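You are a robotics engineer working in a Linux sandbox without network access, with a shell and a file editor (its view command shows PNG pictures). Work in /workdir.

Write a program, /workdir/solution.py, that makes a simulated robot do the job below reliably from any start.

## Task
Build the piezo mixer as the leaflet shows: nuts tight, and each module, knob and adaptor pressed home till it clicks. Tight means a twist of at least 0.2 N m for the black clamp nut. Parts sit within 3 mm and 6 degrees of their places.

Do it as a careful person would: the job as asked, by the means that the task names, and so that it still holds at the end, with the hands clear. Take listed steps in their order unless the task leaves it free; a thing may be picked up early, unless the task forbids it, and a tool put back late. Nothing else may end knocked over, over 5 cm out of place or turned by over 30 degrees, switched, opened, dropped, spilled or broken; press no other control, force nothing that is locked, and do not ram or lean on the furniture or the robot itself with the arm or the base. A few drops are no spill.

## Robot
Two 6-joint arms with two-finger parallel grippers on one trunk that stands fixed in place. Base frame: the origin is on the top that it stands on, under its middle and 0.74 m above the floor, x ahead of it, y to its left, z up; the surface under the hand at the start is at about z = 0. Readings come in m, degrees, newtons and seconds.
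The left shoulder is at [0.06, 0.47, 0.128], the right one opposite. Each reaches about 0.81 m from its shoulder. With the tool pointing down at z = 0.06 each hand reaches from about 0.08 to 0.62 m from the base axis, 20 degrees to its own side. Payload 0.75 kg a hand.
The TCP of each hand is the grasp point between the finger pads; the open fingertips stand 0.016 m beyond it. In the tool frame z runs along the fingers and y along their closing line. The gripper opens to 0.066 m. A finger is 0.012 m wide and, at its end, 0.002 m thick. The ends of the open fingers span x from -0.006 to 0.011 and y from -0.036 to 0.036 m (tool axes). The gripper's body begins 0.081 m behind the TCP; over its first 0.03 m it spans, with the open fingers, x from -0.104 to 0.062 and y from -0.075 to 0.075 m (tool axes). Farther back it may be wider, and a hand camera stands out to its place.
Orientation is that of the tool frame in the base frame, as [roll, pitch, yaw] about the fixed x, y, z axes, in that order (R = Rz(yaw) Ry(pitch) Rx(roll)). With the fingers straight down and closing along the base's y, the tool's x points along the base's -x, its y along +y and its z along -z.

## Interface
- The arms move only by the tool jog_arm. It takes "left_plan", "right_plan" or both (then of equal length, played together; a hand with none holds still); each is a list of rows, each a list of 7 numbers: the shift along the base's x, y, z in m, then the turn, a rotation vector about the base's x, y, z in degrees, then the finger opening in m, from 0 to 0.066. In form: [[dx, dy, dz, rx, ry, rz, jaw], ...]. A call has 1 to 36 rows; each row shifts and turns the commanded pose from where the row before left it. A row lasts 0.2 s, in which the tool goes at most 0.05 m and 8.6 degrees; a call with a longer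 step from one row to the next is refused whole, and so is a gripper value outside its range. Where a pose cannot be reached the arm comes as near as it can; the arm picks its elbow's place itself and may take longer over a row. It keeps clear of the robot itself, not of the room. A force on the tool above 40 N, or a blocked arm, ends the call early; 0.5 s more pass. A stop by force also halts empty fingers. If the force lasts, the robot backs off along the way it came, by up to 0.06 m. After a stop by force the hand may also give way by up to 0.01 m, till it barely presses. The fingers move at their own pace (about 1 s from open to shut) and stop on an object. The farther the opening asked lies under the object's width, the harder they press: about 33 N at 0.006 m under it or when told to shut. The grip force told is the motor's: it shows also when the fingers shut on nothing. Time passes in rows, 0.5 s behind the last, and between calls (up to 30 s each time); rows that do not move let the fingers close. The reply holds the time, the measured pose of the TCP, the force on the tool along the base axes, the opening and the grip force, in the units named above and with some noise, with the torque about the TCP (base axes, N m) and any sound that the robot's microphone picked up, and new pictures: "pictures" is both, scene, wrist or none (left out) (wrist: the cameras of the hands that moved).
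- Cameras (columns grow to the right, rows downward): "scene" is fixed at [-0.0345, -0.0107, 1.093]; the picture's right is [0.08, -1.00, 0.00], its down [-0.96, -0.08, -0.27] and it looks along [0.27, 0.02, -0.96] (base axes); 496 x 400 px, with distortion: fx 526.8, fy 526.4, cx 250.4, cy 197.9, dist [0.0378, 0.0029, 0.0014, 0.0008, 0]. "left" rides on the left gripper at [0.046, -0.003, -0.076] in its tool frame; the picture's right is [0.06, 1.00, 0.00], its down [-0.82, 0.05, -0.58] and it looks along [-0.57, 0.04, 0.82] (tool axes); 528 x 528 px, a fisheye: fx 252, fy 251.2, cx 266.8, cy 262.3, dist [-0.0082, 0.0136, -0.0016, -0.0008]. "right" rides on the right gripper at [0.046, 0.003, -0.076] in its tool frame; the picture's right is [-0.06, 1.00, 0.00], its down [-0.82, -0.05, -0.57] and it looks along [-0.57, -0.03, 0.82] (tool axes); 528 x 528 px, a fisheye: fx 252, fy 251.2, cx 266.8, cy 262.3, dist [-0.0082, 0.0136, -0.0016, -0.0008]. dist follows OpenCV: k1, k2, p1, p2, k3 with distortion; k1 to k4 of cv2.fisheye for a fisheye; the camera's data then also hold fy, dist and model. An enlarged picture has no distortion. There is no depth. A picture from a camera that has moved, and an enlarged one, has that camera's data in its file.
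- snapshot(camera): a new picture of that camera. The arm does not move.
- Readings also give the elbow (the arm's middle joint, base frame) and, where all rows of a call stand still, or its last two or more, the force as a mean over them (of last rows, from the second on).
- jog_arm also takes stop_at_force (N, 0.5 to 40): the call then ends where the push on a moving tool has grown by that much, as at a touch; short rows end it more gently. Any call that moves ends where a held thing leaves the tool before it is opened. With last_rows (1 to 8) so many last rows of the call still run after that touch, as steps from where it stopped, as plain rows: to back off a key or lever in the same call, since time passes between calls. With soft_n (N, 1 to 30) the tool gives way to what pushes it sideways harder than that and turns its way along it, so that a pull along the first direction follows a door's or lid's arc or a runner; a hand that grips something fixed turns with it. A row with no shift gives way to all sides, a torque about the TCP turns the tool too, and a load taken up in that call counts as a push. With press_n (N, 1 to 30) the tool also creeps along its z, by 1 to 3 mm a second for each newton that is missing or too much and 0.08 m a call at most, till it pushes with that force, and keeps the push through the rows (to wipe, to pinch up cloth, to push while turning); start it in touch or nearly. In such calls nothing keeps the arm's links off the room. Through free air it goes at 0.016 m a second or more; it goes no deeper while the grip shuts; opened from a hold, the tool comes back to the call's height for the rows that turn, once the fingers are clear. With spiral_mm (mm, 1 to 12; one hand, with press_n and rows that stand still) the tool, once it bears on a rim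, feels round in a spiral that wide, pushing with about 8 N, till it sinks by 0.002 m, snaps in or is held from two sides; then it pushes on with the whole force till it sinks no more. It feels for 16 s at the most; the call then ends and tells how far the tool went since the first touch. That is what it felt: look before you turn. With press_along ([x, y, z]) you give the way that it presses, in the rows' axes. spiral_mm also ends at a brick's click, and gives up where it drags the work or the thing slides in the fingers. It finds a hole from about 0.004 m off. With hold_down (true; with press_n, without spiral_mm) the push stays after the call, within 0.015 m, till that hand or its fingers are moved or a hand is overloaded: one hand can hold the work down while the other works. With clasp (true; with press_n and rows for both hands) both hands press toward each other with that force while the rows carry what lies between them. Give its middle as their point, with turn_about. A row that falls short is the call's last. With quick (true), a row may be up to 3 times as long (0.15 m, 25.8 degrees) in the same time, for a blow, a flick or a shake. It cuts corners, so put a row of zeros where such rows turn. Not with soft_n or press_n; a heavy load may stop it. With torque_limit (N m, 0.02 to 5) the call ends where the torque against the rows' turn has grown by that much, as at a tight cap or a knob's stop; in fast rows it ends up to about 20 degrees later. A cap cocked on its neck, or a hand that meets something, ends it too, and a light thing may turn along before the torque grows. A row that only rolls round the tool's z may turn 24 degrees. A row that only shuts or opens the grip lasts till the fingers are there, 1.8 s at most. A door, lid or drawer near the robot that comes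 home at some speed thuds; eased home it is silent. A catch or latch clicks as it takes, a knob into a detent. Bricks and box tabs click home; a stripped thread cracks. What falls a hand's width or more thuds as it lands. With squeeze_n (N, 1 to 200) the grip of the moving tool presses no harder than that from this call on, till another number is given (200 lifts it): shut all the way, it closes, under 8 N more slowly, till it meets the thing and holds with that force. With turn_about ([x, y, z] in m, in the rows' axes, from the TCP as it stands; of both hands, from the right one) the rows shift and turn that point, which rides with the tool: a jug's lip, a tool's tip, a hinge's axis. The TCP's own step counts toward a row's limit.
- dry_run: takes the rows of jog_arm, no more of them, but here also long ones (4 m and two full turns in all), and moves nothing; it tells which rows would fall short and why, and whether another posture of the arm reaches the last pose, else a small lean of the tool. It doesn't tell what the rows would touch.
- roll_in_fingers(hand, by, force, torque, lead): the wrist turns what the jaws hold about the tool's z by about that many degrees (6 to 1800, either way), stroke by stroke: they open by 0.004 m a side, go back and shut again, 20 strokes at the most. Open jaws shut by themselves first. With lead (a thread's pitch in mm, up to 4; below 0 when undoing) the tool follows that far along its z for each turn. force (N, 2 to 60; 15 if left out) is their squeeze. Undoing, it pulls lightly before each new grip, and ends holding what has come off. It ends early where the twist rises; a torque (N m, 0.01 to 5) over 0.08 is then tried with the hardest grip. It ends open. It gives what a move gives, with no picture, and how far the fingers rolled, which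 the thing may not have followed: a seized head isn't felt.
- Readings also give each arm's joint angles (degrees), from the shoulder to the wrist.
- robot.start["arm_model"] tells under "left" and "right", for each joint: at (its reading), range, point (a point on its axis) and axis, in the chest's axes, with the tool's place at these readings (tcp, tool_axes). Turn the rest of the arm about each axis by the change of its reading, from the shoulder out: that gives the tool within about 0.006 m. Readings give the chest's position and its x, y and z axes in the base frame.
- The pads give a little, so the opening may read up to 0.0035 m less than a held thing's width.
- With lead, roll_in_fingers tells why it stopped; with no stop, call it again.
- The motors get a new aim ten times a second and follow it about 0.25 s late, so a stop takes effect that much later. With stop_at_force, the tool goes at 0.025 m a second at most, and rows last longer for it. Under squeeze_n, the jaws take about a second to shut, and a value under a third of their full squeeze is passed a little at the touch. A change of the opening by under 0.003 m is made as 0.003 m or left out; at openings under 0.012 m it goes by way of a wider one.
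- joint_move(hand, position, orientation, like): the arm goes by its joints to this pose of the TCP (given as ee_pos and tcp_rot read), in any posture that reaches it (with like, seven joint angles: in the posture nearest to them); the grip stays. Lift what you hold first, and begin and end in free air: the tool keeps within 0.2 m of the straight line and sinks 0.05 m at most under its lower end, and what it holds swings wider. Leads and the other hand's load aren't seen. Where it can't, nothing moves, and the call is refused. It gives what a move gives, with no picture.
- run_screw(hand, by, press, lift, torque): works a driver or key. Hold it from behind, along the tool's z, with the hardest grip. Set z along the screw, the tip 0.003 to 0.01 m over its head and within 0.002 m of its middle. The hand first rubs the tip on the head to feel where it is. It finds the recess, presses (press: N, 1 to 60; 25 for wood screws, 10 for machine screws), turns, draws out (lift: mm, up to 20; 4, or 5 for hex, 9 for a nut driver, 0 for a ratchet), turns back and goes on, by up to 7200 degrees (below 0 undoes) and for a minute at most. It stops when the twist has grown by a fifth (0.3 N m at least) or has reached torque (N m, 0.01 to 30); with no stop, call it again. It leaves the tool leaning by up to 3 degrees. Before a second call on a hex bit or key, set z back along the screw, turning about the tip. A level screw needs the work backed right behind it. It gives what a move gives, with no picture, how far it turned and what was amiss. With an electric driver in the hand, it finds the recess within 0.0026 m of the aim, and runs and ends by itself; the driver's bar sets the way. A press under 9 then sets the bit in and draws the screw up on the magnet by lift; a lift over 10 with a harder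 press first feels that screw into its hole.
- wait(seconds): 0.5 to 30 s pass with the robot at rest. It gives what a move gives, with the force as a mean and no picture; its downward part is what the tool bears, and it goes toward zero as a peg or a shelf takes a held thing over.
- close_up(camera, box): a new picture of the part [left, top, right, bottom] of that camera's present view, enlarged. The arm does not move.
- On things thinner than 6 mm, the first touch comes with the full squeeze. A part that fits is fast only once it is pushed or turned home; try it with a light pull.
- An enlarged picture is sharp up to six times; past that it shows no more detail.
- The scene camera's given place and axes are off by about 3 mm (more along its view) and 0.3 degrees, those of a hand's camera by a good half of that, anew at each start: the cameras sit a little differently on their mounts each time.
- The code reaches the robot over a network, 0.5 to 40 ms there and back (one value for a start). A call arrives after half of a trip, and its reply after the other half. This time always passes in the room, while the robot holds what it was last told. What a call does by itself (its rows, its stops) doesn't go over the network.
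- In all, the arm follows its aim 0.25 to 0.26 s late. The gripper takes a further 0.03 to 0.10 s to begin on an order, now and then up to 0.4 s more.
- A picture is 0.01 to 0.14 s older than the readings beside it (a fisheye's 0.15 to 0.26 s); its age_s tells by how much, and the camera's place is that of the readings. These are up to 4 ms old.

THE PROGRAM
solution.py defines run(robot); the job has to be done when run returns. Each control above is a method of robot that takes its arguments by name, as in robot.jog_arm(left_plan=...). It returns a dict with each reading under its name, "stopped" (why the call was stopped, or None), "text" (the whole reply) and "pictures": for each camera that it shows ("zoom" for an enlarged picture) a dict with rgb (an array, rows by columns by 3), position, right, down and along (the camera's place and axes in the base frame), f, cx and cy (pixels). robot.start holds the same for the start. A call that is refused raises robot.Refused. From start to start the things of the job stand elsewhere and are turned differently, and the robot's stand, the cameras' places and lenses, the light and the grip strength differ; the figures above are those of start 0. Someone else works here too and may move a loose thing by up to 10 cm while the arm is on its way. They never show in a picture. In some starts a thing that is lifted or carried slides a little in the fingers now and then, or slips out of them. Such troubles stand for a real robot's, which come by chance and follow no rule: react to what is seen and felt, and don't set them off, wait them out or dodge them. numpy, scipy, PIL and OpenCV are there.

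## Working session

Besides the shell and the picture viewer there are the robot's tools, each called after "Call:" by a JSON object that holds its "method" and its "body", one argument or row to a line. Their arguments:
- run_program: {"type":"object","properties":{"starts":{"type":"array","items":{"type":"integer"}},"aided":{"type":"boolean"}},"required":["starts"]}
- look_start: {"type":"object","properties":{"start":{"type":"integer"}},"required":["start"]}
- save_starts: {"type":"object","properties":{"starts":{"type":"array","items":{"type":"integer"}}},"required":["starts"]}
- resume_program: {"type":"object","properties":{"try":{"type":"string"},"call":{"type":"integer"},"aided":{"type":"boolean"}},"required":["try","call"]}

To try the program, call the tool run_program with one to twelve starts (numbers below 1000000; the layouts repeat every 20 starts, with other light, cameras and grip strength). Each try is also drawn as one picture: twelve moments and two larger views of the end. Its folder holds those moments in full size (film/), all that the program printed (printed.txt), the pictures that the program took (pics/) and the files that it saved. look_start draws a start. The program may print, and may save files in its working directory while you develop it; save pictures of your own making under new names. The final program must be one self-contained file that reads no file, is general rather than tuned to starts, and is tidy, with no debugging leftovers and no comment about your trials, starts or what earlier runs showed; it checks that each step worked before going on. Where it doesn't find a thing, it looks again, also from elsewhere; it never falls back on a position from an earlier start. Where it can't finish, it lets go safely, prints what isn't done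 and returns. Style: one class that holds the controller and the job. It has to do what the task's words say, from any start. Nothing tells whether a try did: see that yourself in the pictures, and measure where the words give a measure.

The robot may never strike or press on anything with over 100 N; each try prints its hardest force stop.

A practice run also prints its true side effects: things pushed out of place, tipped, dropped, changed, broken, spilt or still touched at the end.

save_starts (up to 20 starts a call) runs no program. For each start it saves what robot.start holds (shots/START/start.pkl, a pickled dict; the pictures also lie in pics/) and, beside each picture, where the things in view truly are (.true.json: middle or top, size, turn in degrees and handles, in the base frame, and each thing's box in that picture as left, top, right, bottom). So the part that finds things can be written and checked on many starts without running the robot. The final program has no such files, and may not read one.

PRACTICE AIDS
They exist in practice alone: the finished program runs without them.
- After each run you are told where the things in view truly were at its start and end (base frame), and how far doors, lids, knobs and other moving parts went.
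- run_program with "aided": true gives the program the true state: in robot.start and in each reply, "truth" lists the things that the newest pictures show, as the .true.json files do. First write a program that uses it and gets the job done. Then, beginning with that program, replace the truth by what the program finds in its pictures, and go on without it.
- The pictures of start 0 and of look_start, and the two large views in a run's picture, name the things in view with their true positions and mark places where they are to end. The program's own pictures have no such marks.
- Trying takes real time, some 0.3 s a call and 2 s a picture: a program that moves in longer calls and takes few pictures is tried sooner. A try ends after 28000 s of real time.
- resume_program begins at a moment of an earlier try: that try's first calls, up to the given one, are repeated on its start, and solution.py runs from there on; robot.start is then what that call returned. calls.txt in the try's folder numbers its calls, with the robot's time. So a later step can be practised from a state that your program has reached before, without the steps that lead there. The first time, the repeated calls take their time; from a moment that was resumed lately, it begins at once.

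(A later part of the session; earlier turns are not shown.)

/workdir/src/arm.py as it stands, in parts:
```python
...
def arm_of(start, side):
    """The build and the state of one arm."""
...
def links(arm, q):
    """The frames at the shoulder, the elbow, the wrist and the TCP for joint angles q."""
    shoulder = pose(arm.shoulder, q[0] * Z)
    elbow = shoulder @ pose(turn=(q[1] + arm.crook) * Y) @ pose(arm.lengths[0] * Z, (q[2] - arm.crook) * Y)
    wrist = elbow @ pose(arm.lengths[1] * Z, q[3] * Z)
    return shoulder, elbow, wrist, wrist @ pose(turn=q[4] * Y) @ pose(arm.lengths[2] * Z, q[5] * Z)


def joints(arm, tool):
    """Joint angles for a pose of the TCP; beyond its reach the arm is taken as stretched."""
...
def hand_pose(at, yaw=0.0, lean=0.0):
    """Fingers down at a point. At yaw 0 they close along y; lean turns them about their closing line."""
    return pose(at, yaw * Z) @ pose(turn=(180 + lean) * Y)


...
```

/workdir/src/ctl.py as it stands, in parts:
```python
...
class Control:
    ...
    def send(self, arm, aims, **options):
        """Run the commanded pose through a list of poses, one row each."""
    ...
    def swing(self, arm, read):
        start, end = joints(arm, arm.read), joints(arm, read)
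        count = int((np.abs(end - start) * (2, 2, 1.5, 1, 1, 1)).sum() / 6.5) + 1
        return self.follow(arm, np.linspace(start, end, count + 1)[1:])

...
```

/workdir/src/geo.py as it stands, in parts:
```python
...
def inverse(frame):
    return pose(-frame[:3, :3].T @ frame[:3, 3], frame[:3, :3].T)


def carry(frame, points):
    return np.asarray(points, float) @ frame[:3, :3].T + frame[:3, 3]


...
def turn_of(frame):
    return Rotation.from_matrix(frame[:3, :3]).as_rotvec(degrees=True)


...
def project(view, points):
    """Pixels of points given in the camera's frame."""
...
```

View /workdir/tmp/m.png

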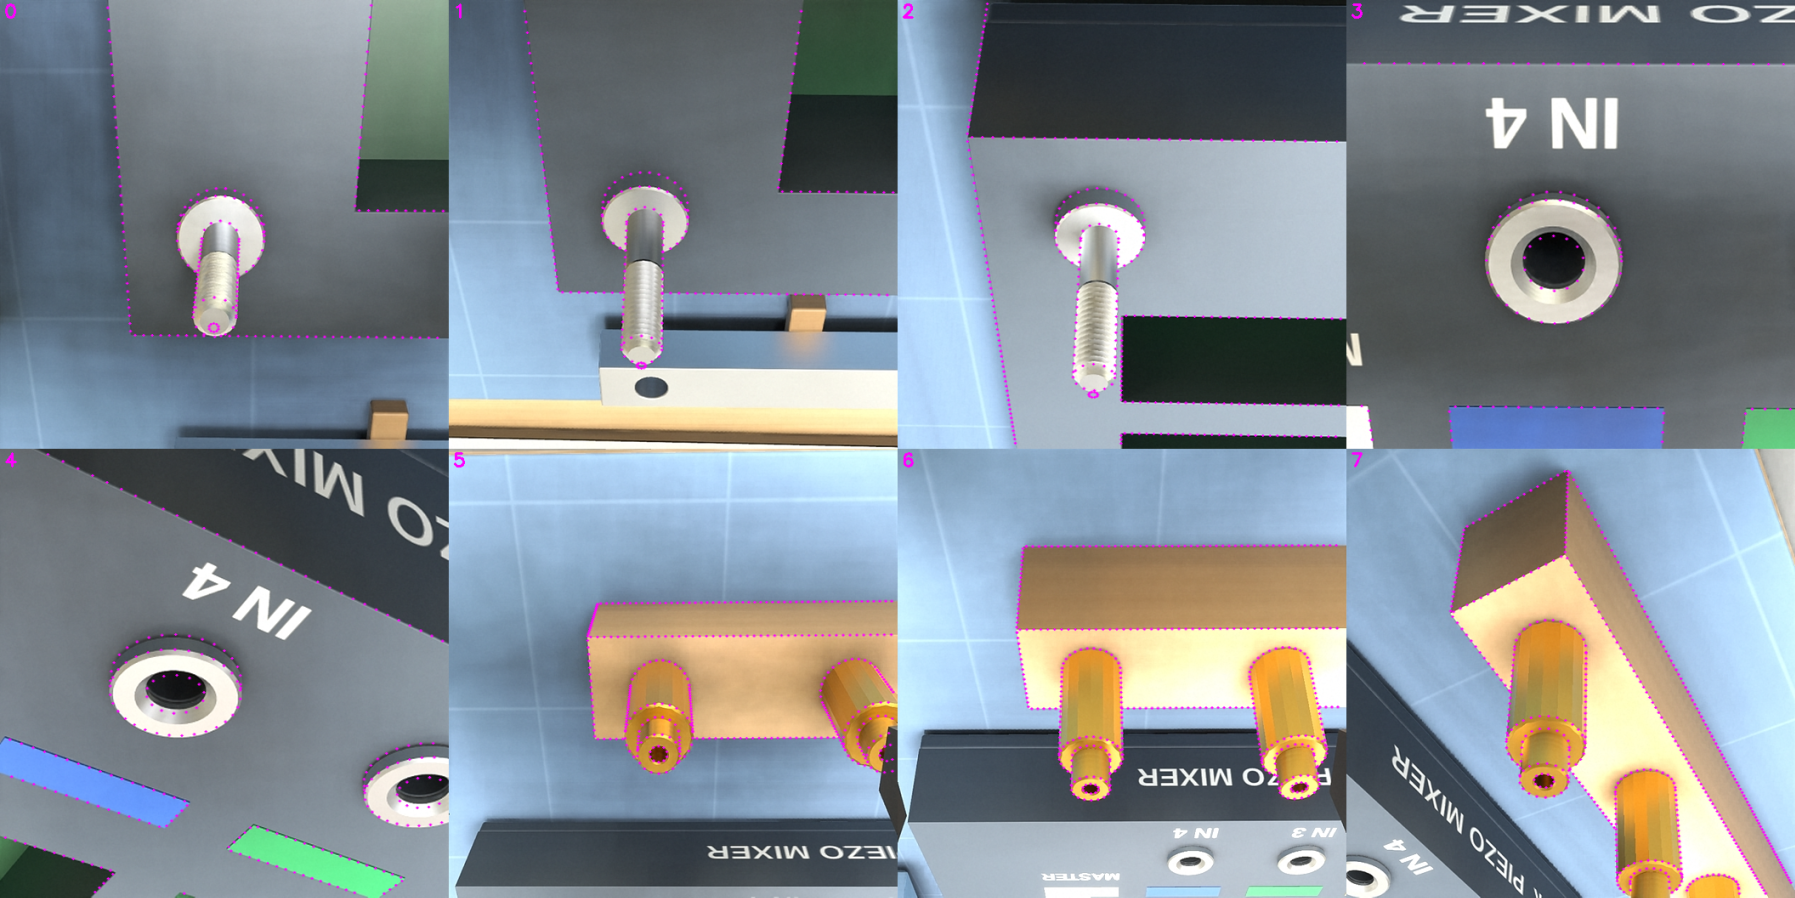

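```bash
cd /workdir
cat > solution.py <<'E'
import sys; sys.path.insert(0,'/workdir/src')
from ctl import *
import pickle
def run(robot):
    c=Control(robot); L,R=c.arms['left'],c.arms['right']; log=[]
    c.swing(L,hand_pose((200,380,200),-40))
    T=hand_pose((330,-40,150)); c.swing(R,T)
    q=joints(R,R.aim)
    for j,step,n in((0,.05,14),(1,.15,18),(2,.1,16),(3,.08,12),(4,.08,12)):
        for s in [1]*n+[0]*3+[-1]*(2*n)+[0]*3+[1]*n:
            q=q.copy(); q[j]+=s*step; r=c.send(R,[links(R,q)[3]]); log.append((j,q,joints(R,R.read),R.read,r['t'],r['right_joint angles'],R.force))
    pickle.dump(log,open('log.pkl','wb'))
E
cat > tmp/plot.py <<'E'
import cv2,numpy as np
def plot(series,size=(330,330),title=''):
    im=np.full((size[1],size[0],3),255,np.uint8); a=np.vstack(series); lo,hi=a.min(0),a.max(0); sp=np.maximum(hi-lo,1e-9)
    for s,c in zip(series,[(200,0,0),(0,150,0),(0,0,220),(0,0,0),(200,0,200),(0,180,180)]):
        p=((np.array(s)-lo)/sp*(np.array(size)-40)+20); p[:,1]=size[1]-p[:,1]
        cv2.polylines(im,[p.astype(np.int32)],False,c,1,cv2.LINE_AA)
        for x in p: cv2.circle(im,tuple(x.astype(int)),2,c,-1)
    cv2.putText(im,f'{title} x {lo[0]:.2f}..{hi[0]:.2f} y {lo[1]:.2f}..{hi[1]:.2f}',(2,12),0,0.42,(0,0,0),1)
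    return im
E
```

```text
(no output)
```

Call:
{"method": "run_program", "body": {
  "starts": [24],
  "aided": true
}}

```text
start 24: the program ran to its end; ended at 244 s after 321 calls; force stops 0; side effects: none; picture: runs/009_start24/film.png
truly, at the start (base frame, m): locking bar middle [0.448, -0.04, 0.021], turned -90.0 degrees; red module middle [0.427, 0.324, 0.016], turned 80.0 degrees; yellow module middle [0.37, -0.205, 0.032], turned -94.0 degrees; green module middle [0.37, 0.195, 0.032], turned -88.0 degrees; blue module middle [0.371, -0.27, 0.032], turned -90.0 degrees; white module middle [0.37, 0.13, 0.032], turned -86.0 degrees; red gain knob middle [0.255, 0.356, 0.009], turned 178.0 degrees; yellow gain knob middle [0.31, 0.324, 0.009], turned -54.0 degrees; green gain knob middle [0.192, -0.232, 0.018], turned -42.0 degrees; blue gain knob middle [0.221, 0.262, 0.018], turned 10.0 degrees; white master knob middle [0.335, -0.313, 0.018], turned 120.0 degrees; gold jack adaptor middle [0.199, 0.026, 0.041], turned -88.0 degrees; gold jack adaptor middle [0.199, -0.018, 0.041], turned -89.0 degrees; gold jack adaptor middle [0.199, -0.062, 0.041], turned -91.0 degrees; gold jack adaptor middle [0.199, -0.106, 0.041], turned -91.0 degrees; black clamp nut middle [0.427, -0.344, 0.016], turned 58.0 degrees
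truly, at the end (base frame, m): locking bar middle [0.448, -0.04, 0.021], turned -90.0 degrees; red module middle [0.427, 0.324, 0.016], turned 80.0 degrees; yellow module middle [0.37, -0.205, 0.032], turned -94.0 degrees; green module middle [0.37, 0.195, 0.032], turned -88.0 degrees; blue module middle [0.371, -0.27, 0.032], turned -90.0 degrees; white module middle [0.37, 0.13, 0.032], turned -86.0 degrees; red gain knob middle [0.255, 0.356, 0.009], turned 178.0 degrees; yellow gain knob middle [0.31, 0.324, 0.009], turned -54.0 degrees; green gain knob middle [0.192, -0.232, 0.018], turned -42.0 degrees; blue gain knob middle [0.221, 0.262, 0.018], turned 10.0 degrees; white master knob middle [0.335, -0.313, 0.018], turned 120.0 degrees; gold jack adaptor middle [0.199, 0.026, 0.041], turned -88.0 degrees; gold jack adaptor middle [0.199, -0.018, 0.041], turned -89.0 degrees; gold jack adaptor middle [0.199, -0.062, 0.041], turned -91.0 degrees; gold jack adaptor middle [0.199, -0.106, 0.041], turned -91.0 degrees; black clamp nut middle [0.427, -0.344, 0.016], turned 58.0 degrees
```

```bash
cd /workdir; python3 - <<'E'
from dbg import *
sys.path.insert(0,'tmp')
from plot import *
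import glob
L=pickle.load(open(sorted(glob.glob('runs/009*'))[0]+'/log.pkl','rb'))
a=[];b=[]
for j in range(5):
    S=[l for l in L if l[0]==j]; qc=np.array([l[1] for l in S]); qm=np.array([l[2] for l in S])
    a.append(plot([np.c_[qc[:,j]-qc[0,j],qm[:,j]-qc[0,j]]],title=f'J{j+1}'))
    b.append(plot([np.c_[np.arange(len(S)),qm[:,k]-qm[0,k]] for k in range(5) if k!=j],title='others'))
cv2.imwrite('tmp/m.png',np.vstack([np.hstack(a),np.hstack(b)]))
E
```

```text
(no output)
```

View /workdir/tmp/m.png

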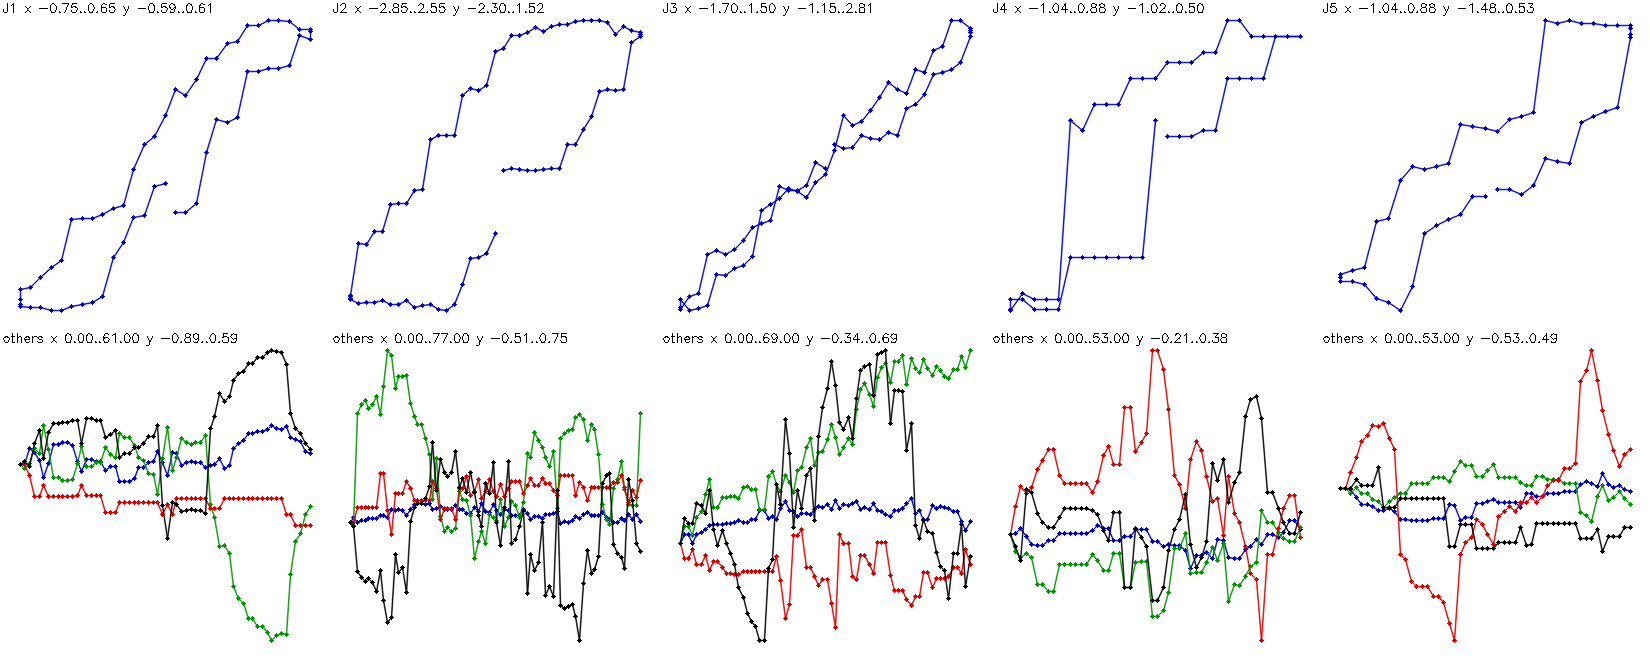

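```bash
cd /workdir; python3 - <<'E'
from dbg import *
from arm import *
import glob
L=pickle.load(open(sorted(glob.glob('runs/009*'))[0]+'/log.pkl','rb'))
A=arm_of(pickle.load(open('shots/4/start.pkl','rb')),'right')
for i,l in enumerate(L):
    if 30<i<62 or 215<i<240:
        C=links(A,l[1])[3]; R=Rotation.from_euler('z',l[1][0],degrees=True).as_matrix().T
        print(i,l[0],l[4],l[2]-l[1],R@(l[3][:3,3]-C[:3,3]),R@turn_of(l[3]@inverse(C)),np.round(R@l[6],1))
E
```

```text
31 0 35.7 [ 0.22 -0.48  1.2  -0.03 -0.85 -0.03] [-1.47  1.73 -1.93] [-0.03 -0.14  0.25] [5.1 0.9 1.7]
32 0 36.5 [ 0.24 -0.37  0.98 -0.08 -0.67  0.04] [-1.29  1.7  -1.83] [-0.08 -0.05  0.2 ] [3.8 0.9 0.8]
33 0 37.2 [ 0.19 -0.37  1.05 -0.   -0.68 -0.06] [-1.5   1.53 -2.13] [-0.    0.    0.25] [4.1 0.1 1.6]
34 0 37.9 [ 0.09 -0.43  1.14  0.   -0.72 -0.01] [-1.73  0.65 -2.13] [0.  0.  0.1] [ 1.6 -0.4  0.2]
35 0 38.6 [ 0.13 -0.42  1.12  0.   -0.71 -0.02] [-1.68  1.01 -2.13] [0.   0.   0.15] [-0.1  0.5 -0.6]
36 0 39.4 [ 0.15 -0.41  1.11  0.   -0.7  -0.05] [-1.65  1.23 -2.13] [0.  0.  0.2] [ 2.1 -0.1  0.5]
37 0 40.1 [ 0.19 -0.42  1.13  0.   -0.71 -0.06] [-1.69  1.53 -2.13] [0.   0.   0.25] [1.9 0.3 1. ]
38 0 40.8 [ 0.24 -0.42  1.13  0.   -0.71 -0.06] [-1.69  1.97 -2.13] [0.  0.  0.3] [1.2 0.4 0.5]
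39 0 41.5 [ 0.28 -0.44  1.16  0.   -0.72 -0.07] [-1.77  2.36 -2.13] [0.   0.   0.35] [ 0.8 -0.2  1.1]
40 0 42.3 [ 0.16 -0.43  0.81 -0.05 -0.29 -0.04] [-2.    1.11 -0.33] [-0.05  0.08  0.2 ] [-6.9  0.7 -3.1]
41 0 43.0 [ 0.19 -0.43  0.74 -0.05 -0.23 -0.06] [-1.98  1.33 -0.03] [-0.05  0.08  0.25] [-6.5  0.5 -2.4]
42 0 43.7 [ 0.19 -0.4   0.59 -0.05 -0.11 -0.01] [-1.85  1.38  0.47] [-0.05  0.08  0.2 ] [-6.3  0.4 -2.3]
43 0 44.5 [ 0.2  -0.44  0.6   0.   -0.15 -0.05] [-1.74  1.65  0.87] [0.   0.   0.25] [-7.6  0.4 -2.9]
44 0 45.2 [ 0.24 -0.43  0.56  0.   -0.13 -0.06] [-1.69  2.01  0.97] [0.  0.  0.3] [-6.2  0.3 -2.5]
45 0 45.9 [ 0.2  -0.34  0.39  0.   -0.05 -0.1 ] [-1.33  1.65  1.07] [0.  0.  0.3] [-5.1  0.7 -1.5]
46 0 46.6 [ 0.18 -0.32  0.32  0.   -0.01 -0.02] [-1.23  1.48  1.17] [0.  0.  0.2] [-5.5  0.  -2.3]
47 0 47.4 [ 0.17 -0.3   0.3   0.    0.   -0.03] [-1.17  1.39  1.17] [0.  0.  0.2] [-5.3  0.8 -1.7]
48 0 48.1 [ 0.12 -0.27  0.22  0.    0.04 -0.03] [-1.03  0.92  1.27] [0.   0.   0.15] [-4.   0.3 -1.1]
49 0 48.8 [ 0.07 -0.27  0.22  0.    0.04 -0.03] [-1.03  0.48  1.27] [0.  0.  0.1] [-4.9  0.2 -1. ]
50 0 49.5 [ 0.01 -0.25  0.18  0.    0.07 -0.04] [-0.98 -0.05  1.37] [0.   0.   0.05] [-3.4 -0.2 -1.8]
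51 0 50.3 [-0.04 -0.25  0.18  0.    0.07 -0.04] [-0.98 -0.49  1.37] [ 0.  0. -0.] [-4.4  0.2 -1.8]
52 0 51.0 [-0.07 -0.25  0.15  0.    0.1  -0.02] [-0.95 -0.79  1.47] [ 0.    0.   -0.05] [-6.1  0.1 -2.2]
53 0 51.7 [-0.12 -0.23  0.11  0.    0.11 -0.02] [-0.86 -1.18  1.47] [ 0.   0.  -0.1] [-5.3 -0.1 -1.7]
54 0 52.4 [-0.16 -0.24  0.14 -0.    0.1   0.09] [-0.92 -1.54  1.47] [-0.    0.   -0.25] [ 1.3 -0.4  0.6]
55 0 53.2 [-0.18 -0.25  0.15 -0.    0.1   0.12] [-0.94 -1.76  1.47] [-0.   0.  -0.3] [-2.7 -0.6 -0.7]
56 0 53.9 [-0.07 -0.23  0.14 -0.08  0.04  0.08] [-0.7  -1.1   1.37] [-0.08 -0.05 -0.15] [3.3 0.1 1.7]
57 0 54.6 [-0.06 -0.29  0.45 -0.08 -0.21  0.04] [-0.94 -0.98  0.27] [-0.08 -0.05 -0.1 ] [ 3.9 -1.5  1.5]
58 0 55.3 [-0.01 -0.3   0.62 -0.14 -0.29  0.14] [-1.28 -0.69 -0.53] [-0.14  0.03 -0.15] [4.  0.2 1.5]
59 0 56.1 [-0.05 -0.31  0.66 -0.14 -0.32  0.05] [-1.33 -1.05 -0.63] [-0.14  0.03 -0.1 ] [ 3.7 -0.8  1.6]
60 0 56.8 [ 0.02 -0.36  0.76 -0.14 -0.37  0.07] [-1.53 -0.43 -0.73] [-0.14  0.03 -0.05] [ 0.4 -0.4  0.2]
61 0 57.5 [-0.02 -0.37  0.8  -0.14 -0.4   0.08] [-1.58 -0.79 -0.83] [-0.14  0.03 -0.1 ] [ 0.1 -0.2  1.5]
216 3 170.7 [ 0.04 -0.52  1.04 -0.28 -0.58 -0.17] [-1.86 -0.79 -0.74] [-0.28 -0.06  0.2 ] [-0.2 -0.2  0. ]
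217 3 171.4 [ 0.05 -0.54  1.06 -0.36 -0.58 -0.16] [-1.91 -0.98 -0.74] [-0.36 -0.06  0.21] [1.2 0.7 0.3]
218 3 172.1 [ 0.05 -0.54  1.06 -0.44 -0.58 -0.16] [-1.91 -1.26 -0.74] [-0.44 -0.06  0.21] [1.5 0.6 0.2]
219 3 172.8 [ 0.06 -0.48  1.01 -0.3  -0.56 -0.15] [-1.78 -0.63 -0.95] [-0.3  -0.04  0.21] [-2.7 -0.  -2.2]
220 3 173.6 [ 0.06 -0.48  0.99 -0.38 -0.55 -0.15] [-1.78 -0.91 -0.85] [-0.38 -0.04  0.21] [-2.4  0.3 -0.4]
221 3 174.3 [ 0.06 -0.48  0.99 -0.46 -0.55 -0.15] [-1.78 -1.19 -0.85] [-0.46 -0.04  0.21] [ 0.3 -0.1  1.2]
222 3 175.0 [ 0.06 -0.48  0.99 -0.46 -0.55 -0.15] [-1.78 -1.19 -0.85] [-0.46 -0.04  0.21] [ 1.8 -0.   0.8]
223 3 175.7 [ 0.06 -0.48  0.99 -0.46 -0.55 -0.15] [-1.78 -1.19 -0.85] [-0.46 -0.04  0.21] [1.3 0.4 0.5]
224 3 176.5 [ 0.06 -0.48  0.99 -0.46 -0.55 -0.15] [-1.78 -1.19 -0.85] [-0.46 -0.04  0.21] [ 1.4 -0.4  0.9]
225 3 177.2 [ 0.07 -0.46  0.97 -0.38 -0.55 -0.14] [-1.69 -0.86 -0.95] [-0.38 -0.04  0.21] [3.1 0.5 1.9]
226 3 177.9 [ 0.08 -0.47  0.99 -0.3  -0.56 -0.13] [-1.75 -0.49 -0.95] [-0.3  -0.04  0.21] [3.4 0.2 1.4]
227 3 178.6 [ 0.07 -0.49  1.05 -0.22 -0.59 -0.14] [-1.83 -0.27 -1.04] [-0.22 -0.04  0.21] [ 2.9 -1.   1.4]
228 3 179.4 [ 0.07 -0.49  1.06 -0.14 -0.61 -0.14] [-1.83  0.01 -1.14] [-0.14 -0.04  0.21] [2.9 0.5 0.6]
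229 3 180.1 [ 0.05 -0.46  1.03  0.02 -0.55 -0.16] [-1.88  0.38 -1.24] [0.02 0.01 0.2 ] [ 3.4 -0.5  0.6]
230 3 180.8 [ 0.05 -0.46  1.03  0.1  -0.55 -0.16] [-1.88  0.66 -1.23] [0.1  0.01 0.2 ] [-0.3  0.1 -0.9]
231 3 181.6 [ 0.06 -0.53  1.14  0.01 -0.71 -0.15] [-1.79  0.4  -1.23] [ 0.01 -0.09  0.2 ] [-2.   0.2 -0.5]
232 3 182.3 [ 0.06 -0.53  1.14  0.09 -0.71 -0.15] [-1.79  0.68 -1.23] [ 0.09 -0.09  0.2 ] [2.7 0.2 1.5]
233 3 183.0 [ 0.07 -0.48  1.05  0.12 -0.59 -0.14] [-1.87  0.91 -1.23] [ 0.12 -0.01  0.2 ] [ 1.9 -0.4  0. ]
234 3 183.7 [ 0.07 -0.48  1.07  0.2  -0.61 -0.14] [-1.87  1.19 -1.33] [ 0.2  -0.01  0.2 ] [ 2.7 -0.1  0.7]
235 3 184.4 [ 0.07 -0.48  1.09  0.28 -0.62 -0.14] [-1.87  1.47 -1.43] [ 0.28 -0.01  0.2 ] [1.  0.8 0.8]
236 3 185.2 [ 0.05 -0.59  1.26  0.28 -0.74 -0.16] [-2.14  1.23 -1.33] [ 0.28 -0.06  0.2 ] [-0.9 -1.  -0.2]
237 3 185.9 [ 0.05 -0.59  1.26  0.36 -0.74 -0.16] [-2.14  1.5  -1.33] [ 0.36 -0.06  0.2 ] [-2.3  0.1 -1.6]
238 3 186.6 [ 0.04 -0.58  1.22  0.44 -0.71 -0.17] [-2.08  1.7  -1.23] [ 0.44 -0.06  0.2 ] [-2.7  0.8 -0.9]
239 3 187.4 [ 0.04 -0.54  1.14  0.38 -0.63 -0.16] [-2.04  1.53 -1.13] [ 0.38 -0.03  0.2 ] [-2.9  0.1 -1.2]
```

```bash
cd /workdir
python3 - <<'E'
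from dbg import *
L=pickle.load(open('runs/008_start24/log.pkl','rb'))
out=[]
for i,ax in((25,0),(27,1)):
    v=L[i]['view']; T=inverse(v.pose)@L[i]['reads'][1]; im=cv2.resize(v.rgb,None,fx=2,fy=2,interpolation=cv2.INTER_CUBIC); im=(255*(im/255.)**0.6).astype(np.uint8)
    print(inverse(T)[:3,3])
    P=lambda a,z: tuple((project(v,carry(T,[[a,0,z] if ax==0 else [0,a,z]]))[0]*2+.5).astype(int))
    for a in range(-120,81,20): cv2.line(im,P(a,20),P(a,-180),(255,0,0) if a else (0,255,0),1); cv2.putText(im,str(a),P(a,24),0,.45,(255,0,0),1)
    for z in range(-180,21,20): cv2.line(im,P(-120,z),P(80,z),(255,0,0) if z else (0,255,0),1); cv2.putText(im,str(z),P(-125,z),0,.45,(255,0,0),1)
    out.append(im[60:900,100:950])
cv2.imwrite('tmp/m.png',np.hstack(out)[...,::-1])
E
```

```text
[  2.11 323.72 -20.89]
[-323.86    5.36  -18.92]
```

View /workdir/tmp/m.png

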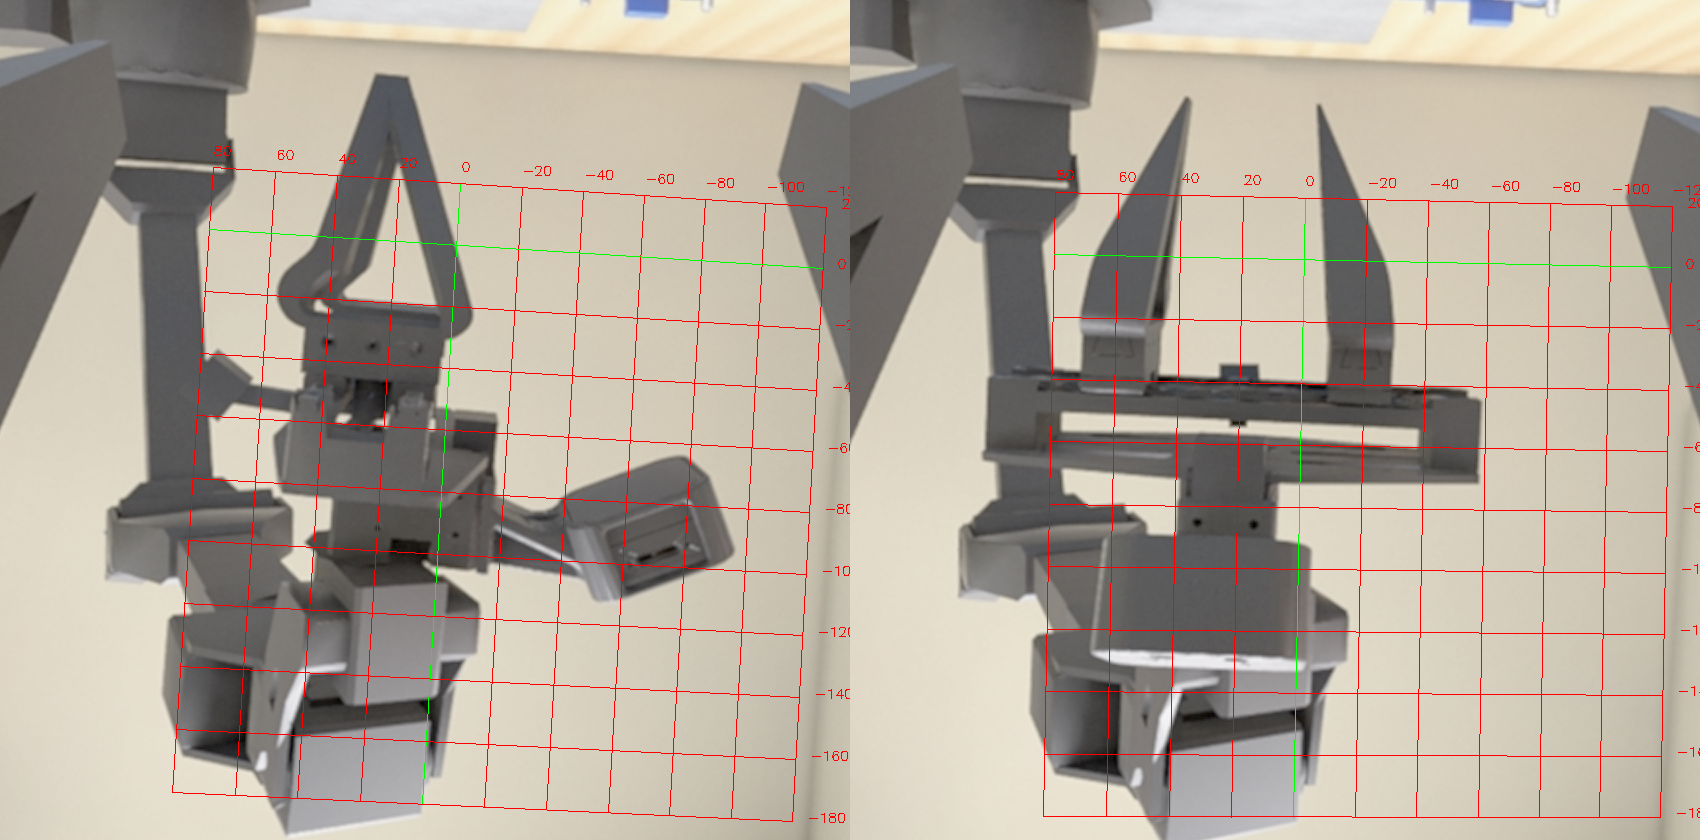

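```bash
cd /workdir; ls; wc -l src/*.py *.py; ls runs
```

```text
__pycache__
dbg.py
dev.py
kin.py
pics
runs
shots
solution.py
src
start0
tmp
   69 src/arm.py
   74 src/ctl.py
  308 src/geo.py
   57 dbg.py
   56 dev.py
   27 kin.py
   12 solution.py
  603 total
002_start1
003_start7
004_start4
005_start4
006_start0
007_start10
007_start23
008_start24
009_start24
```

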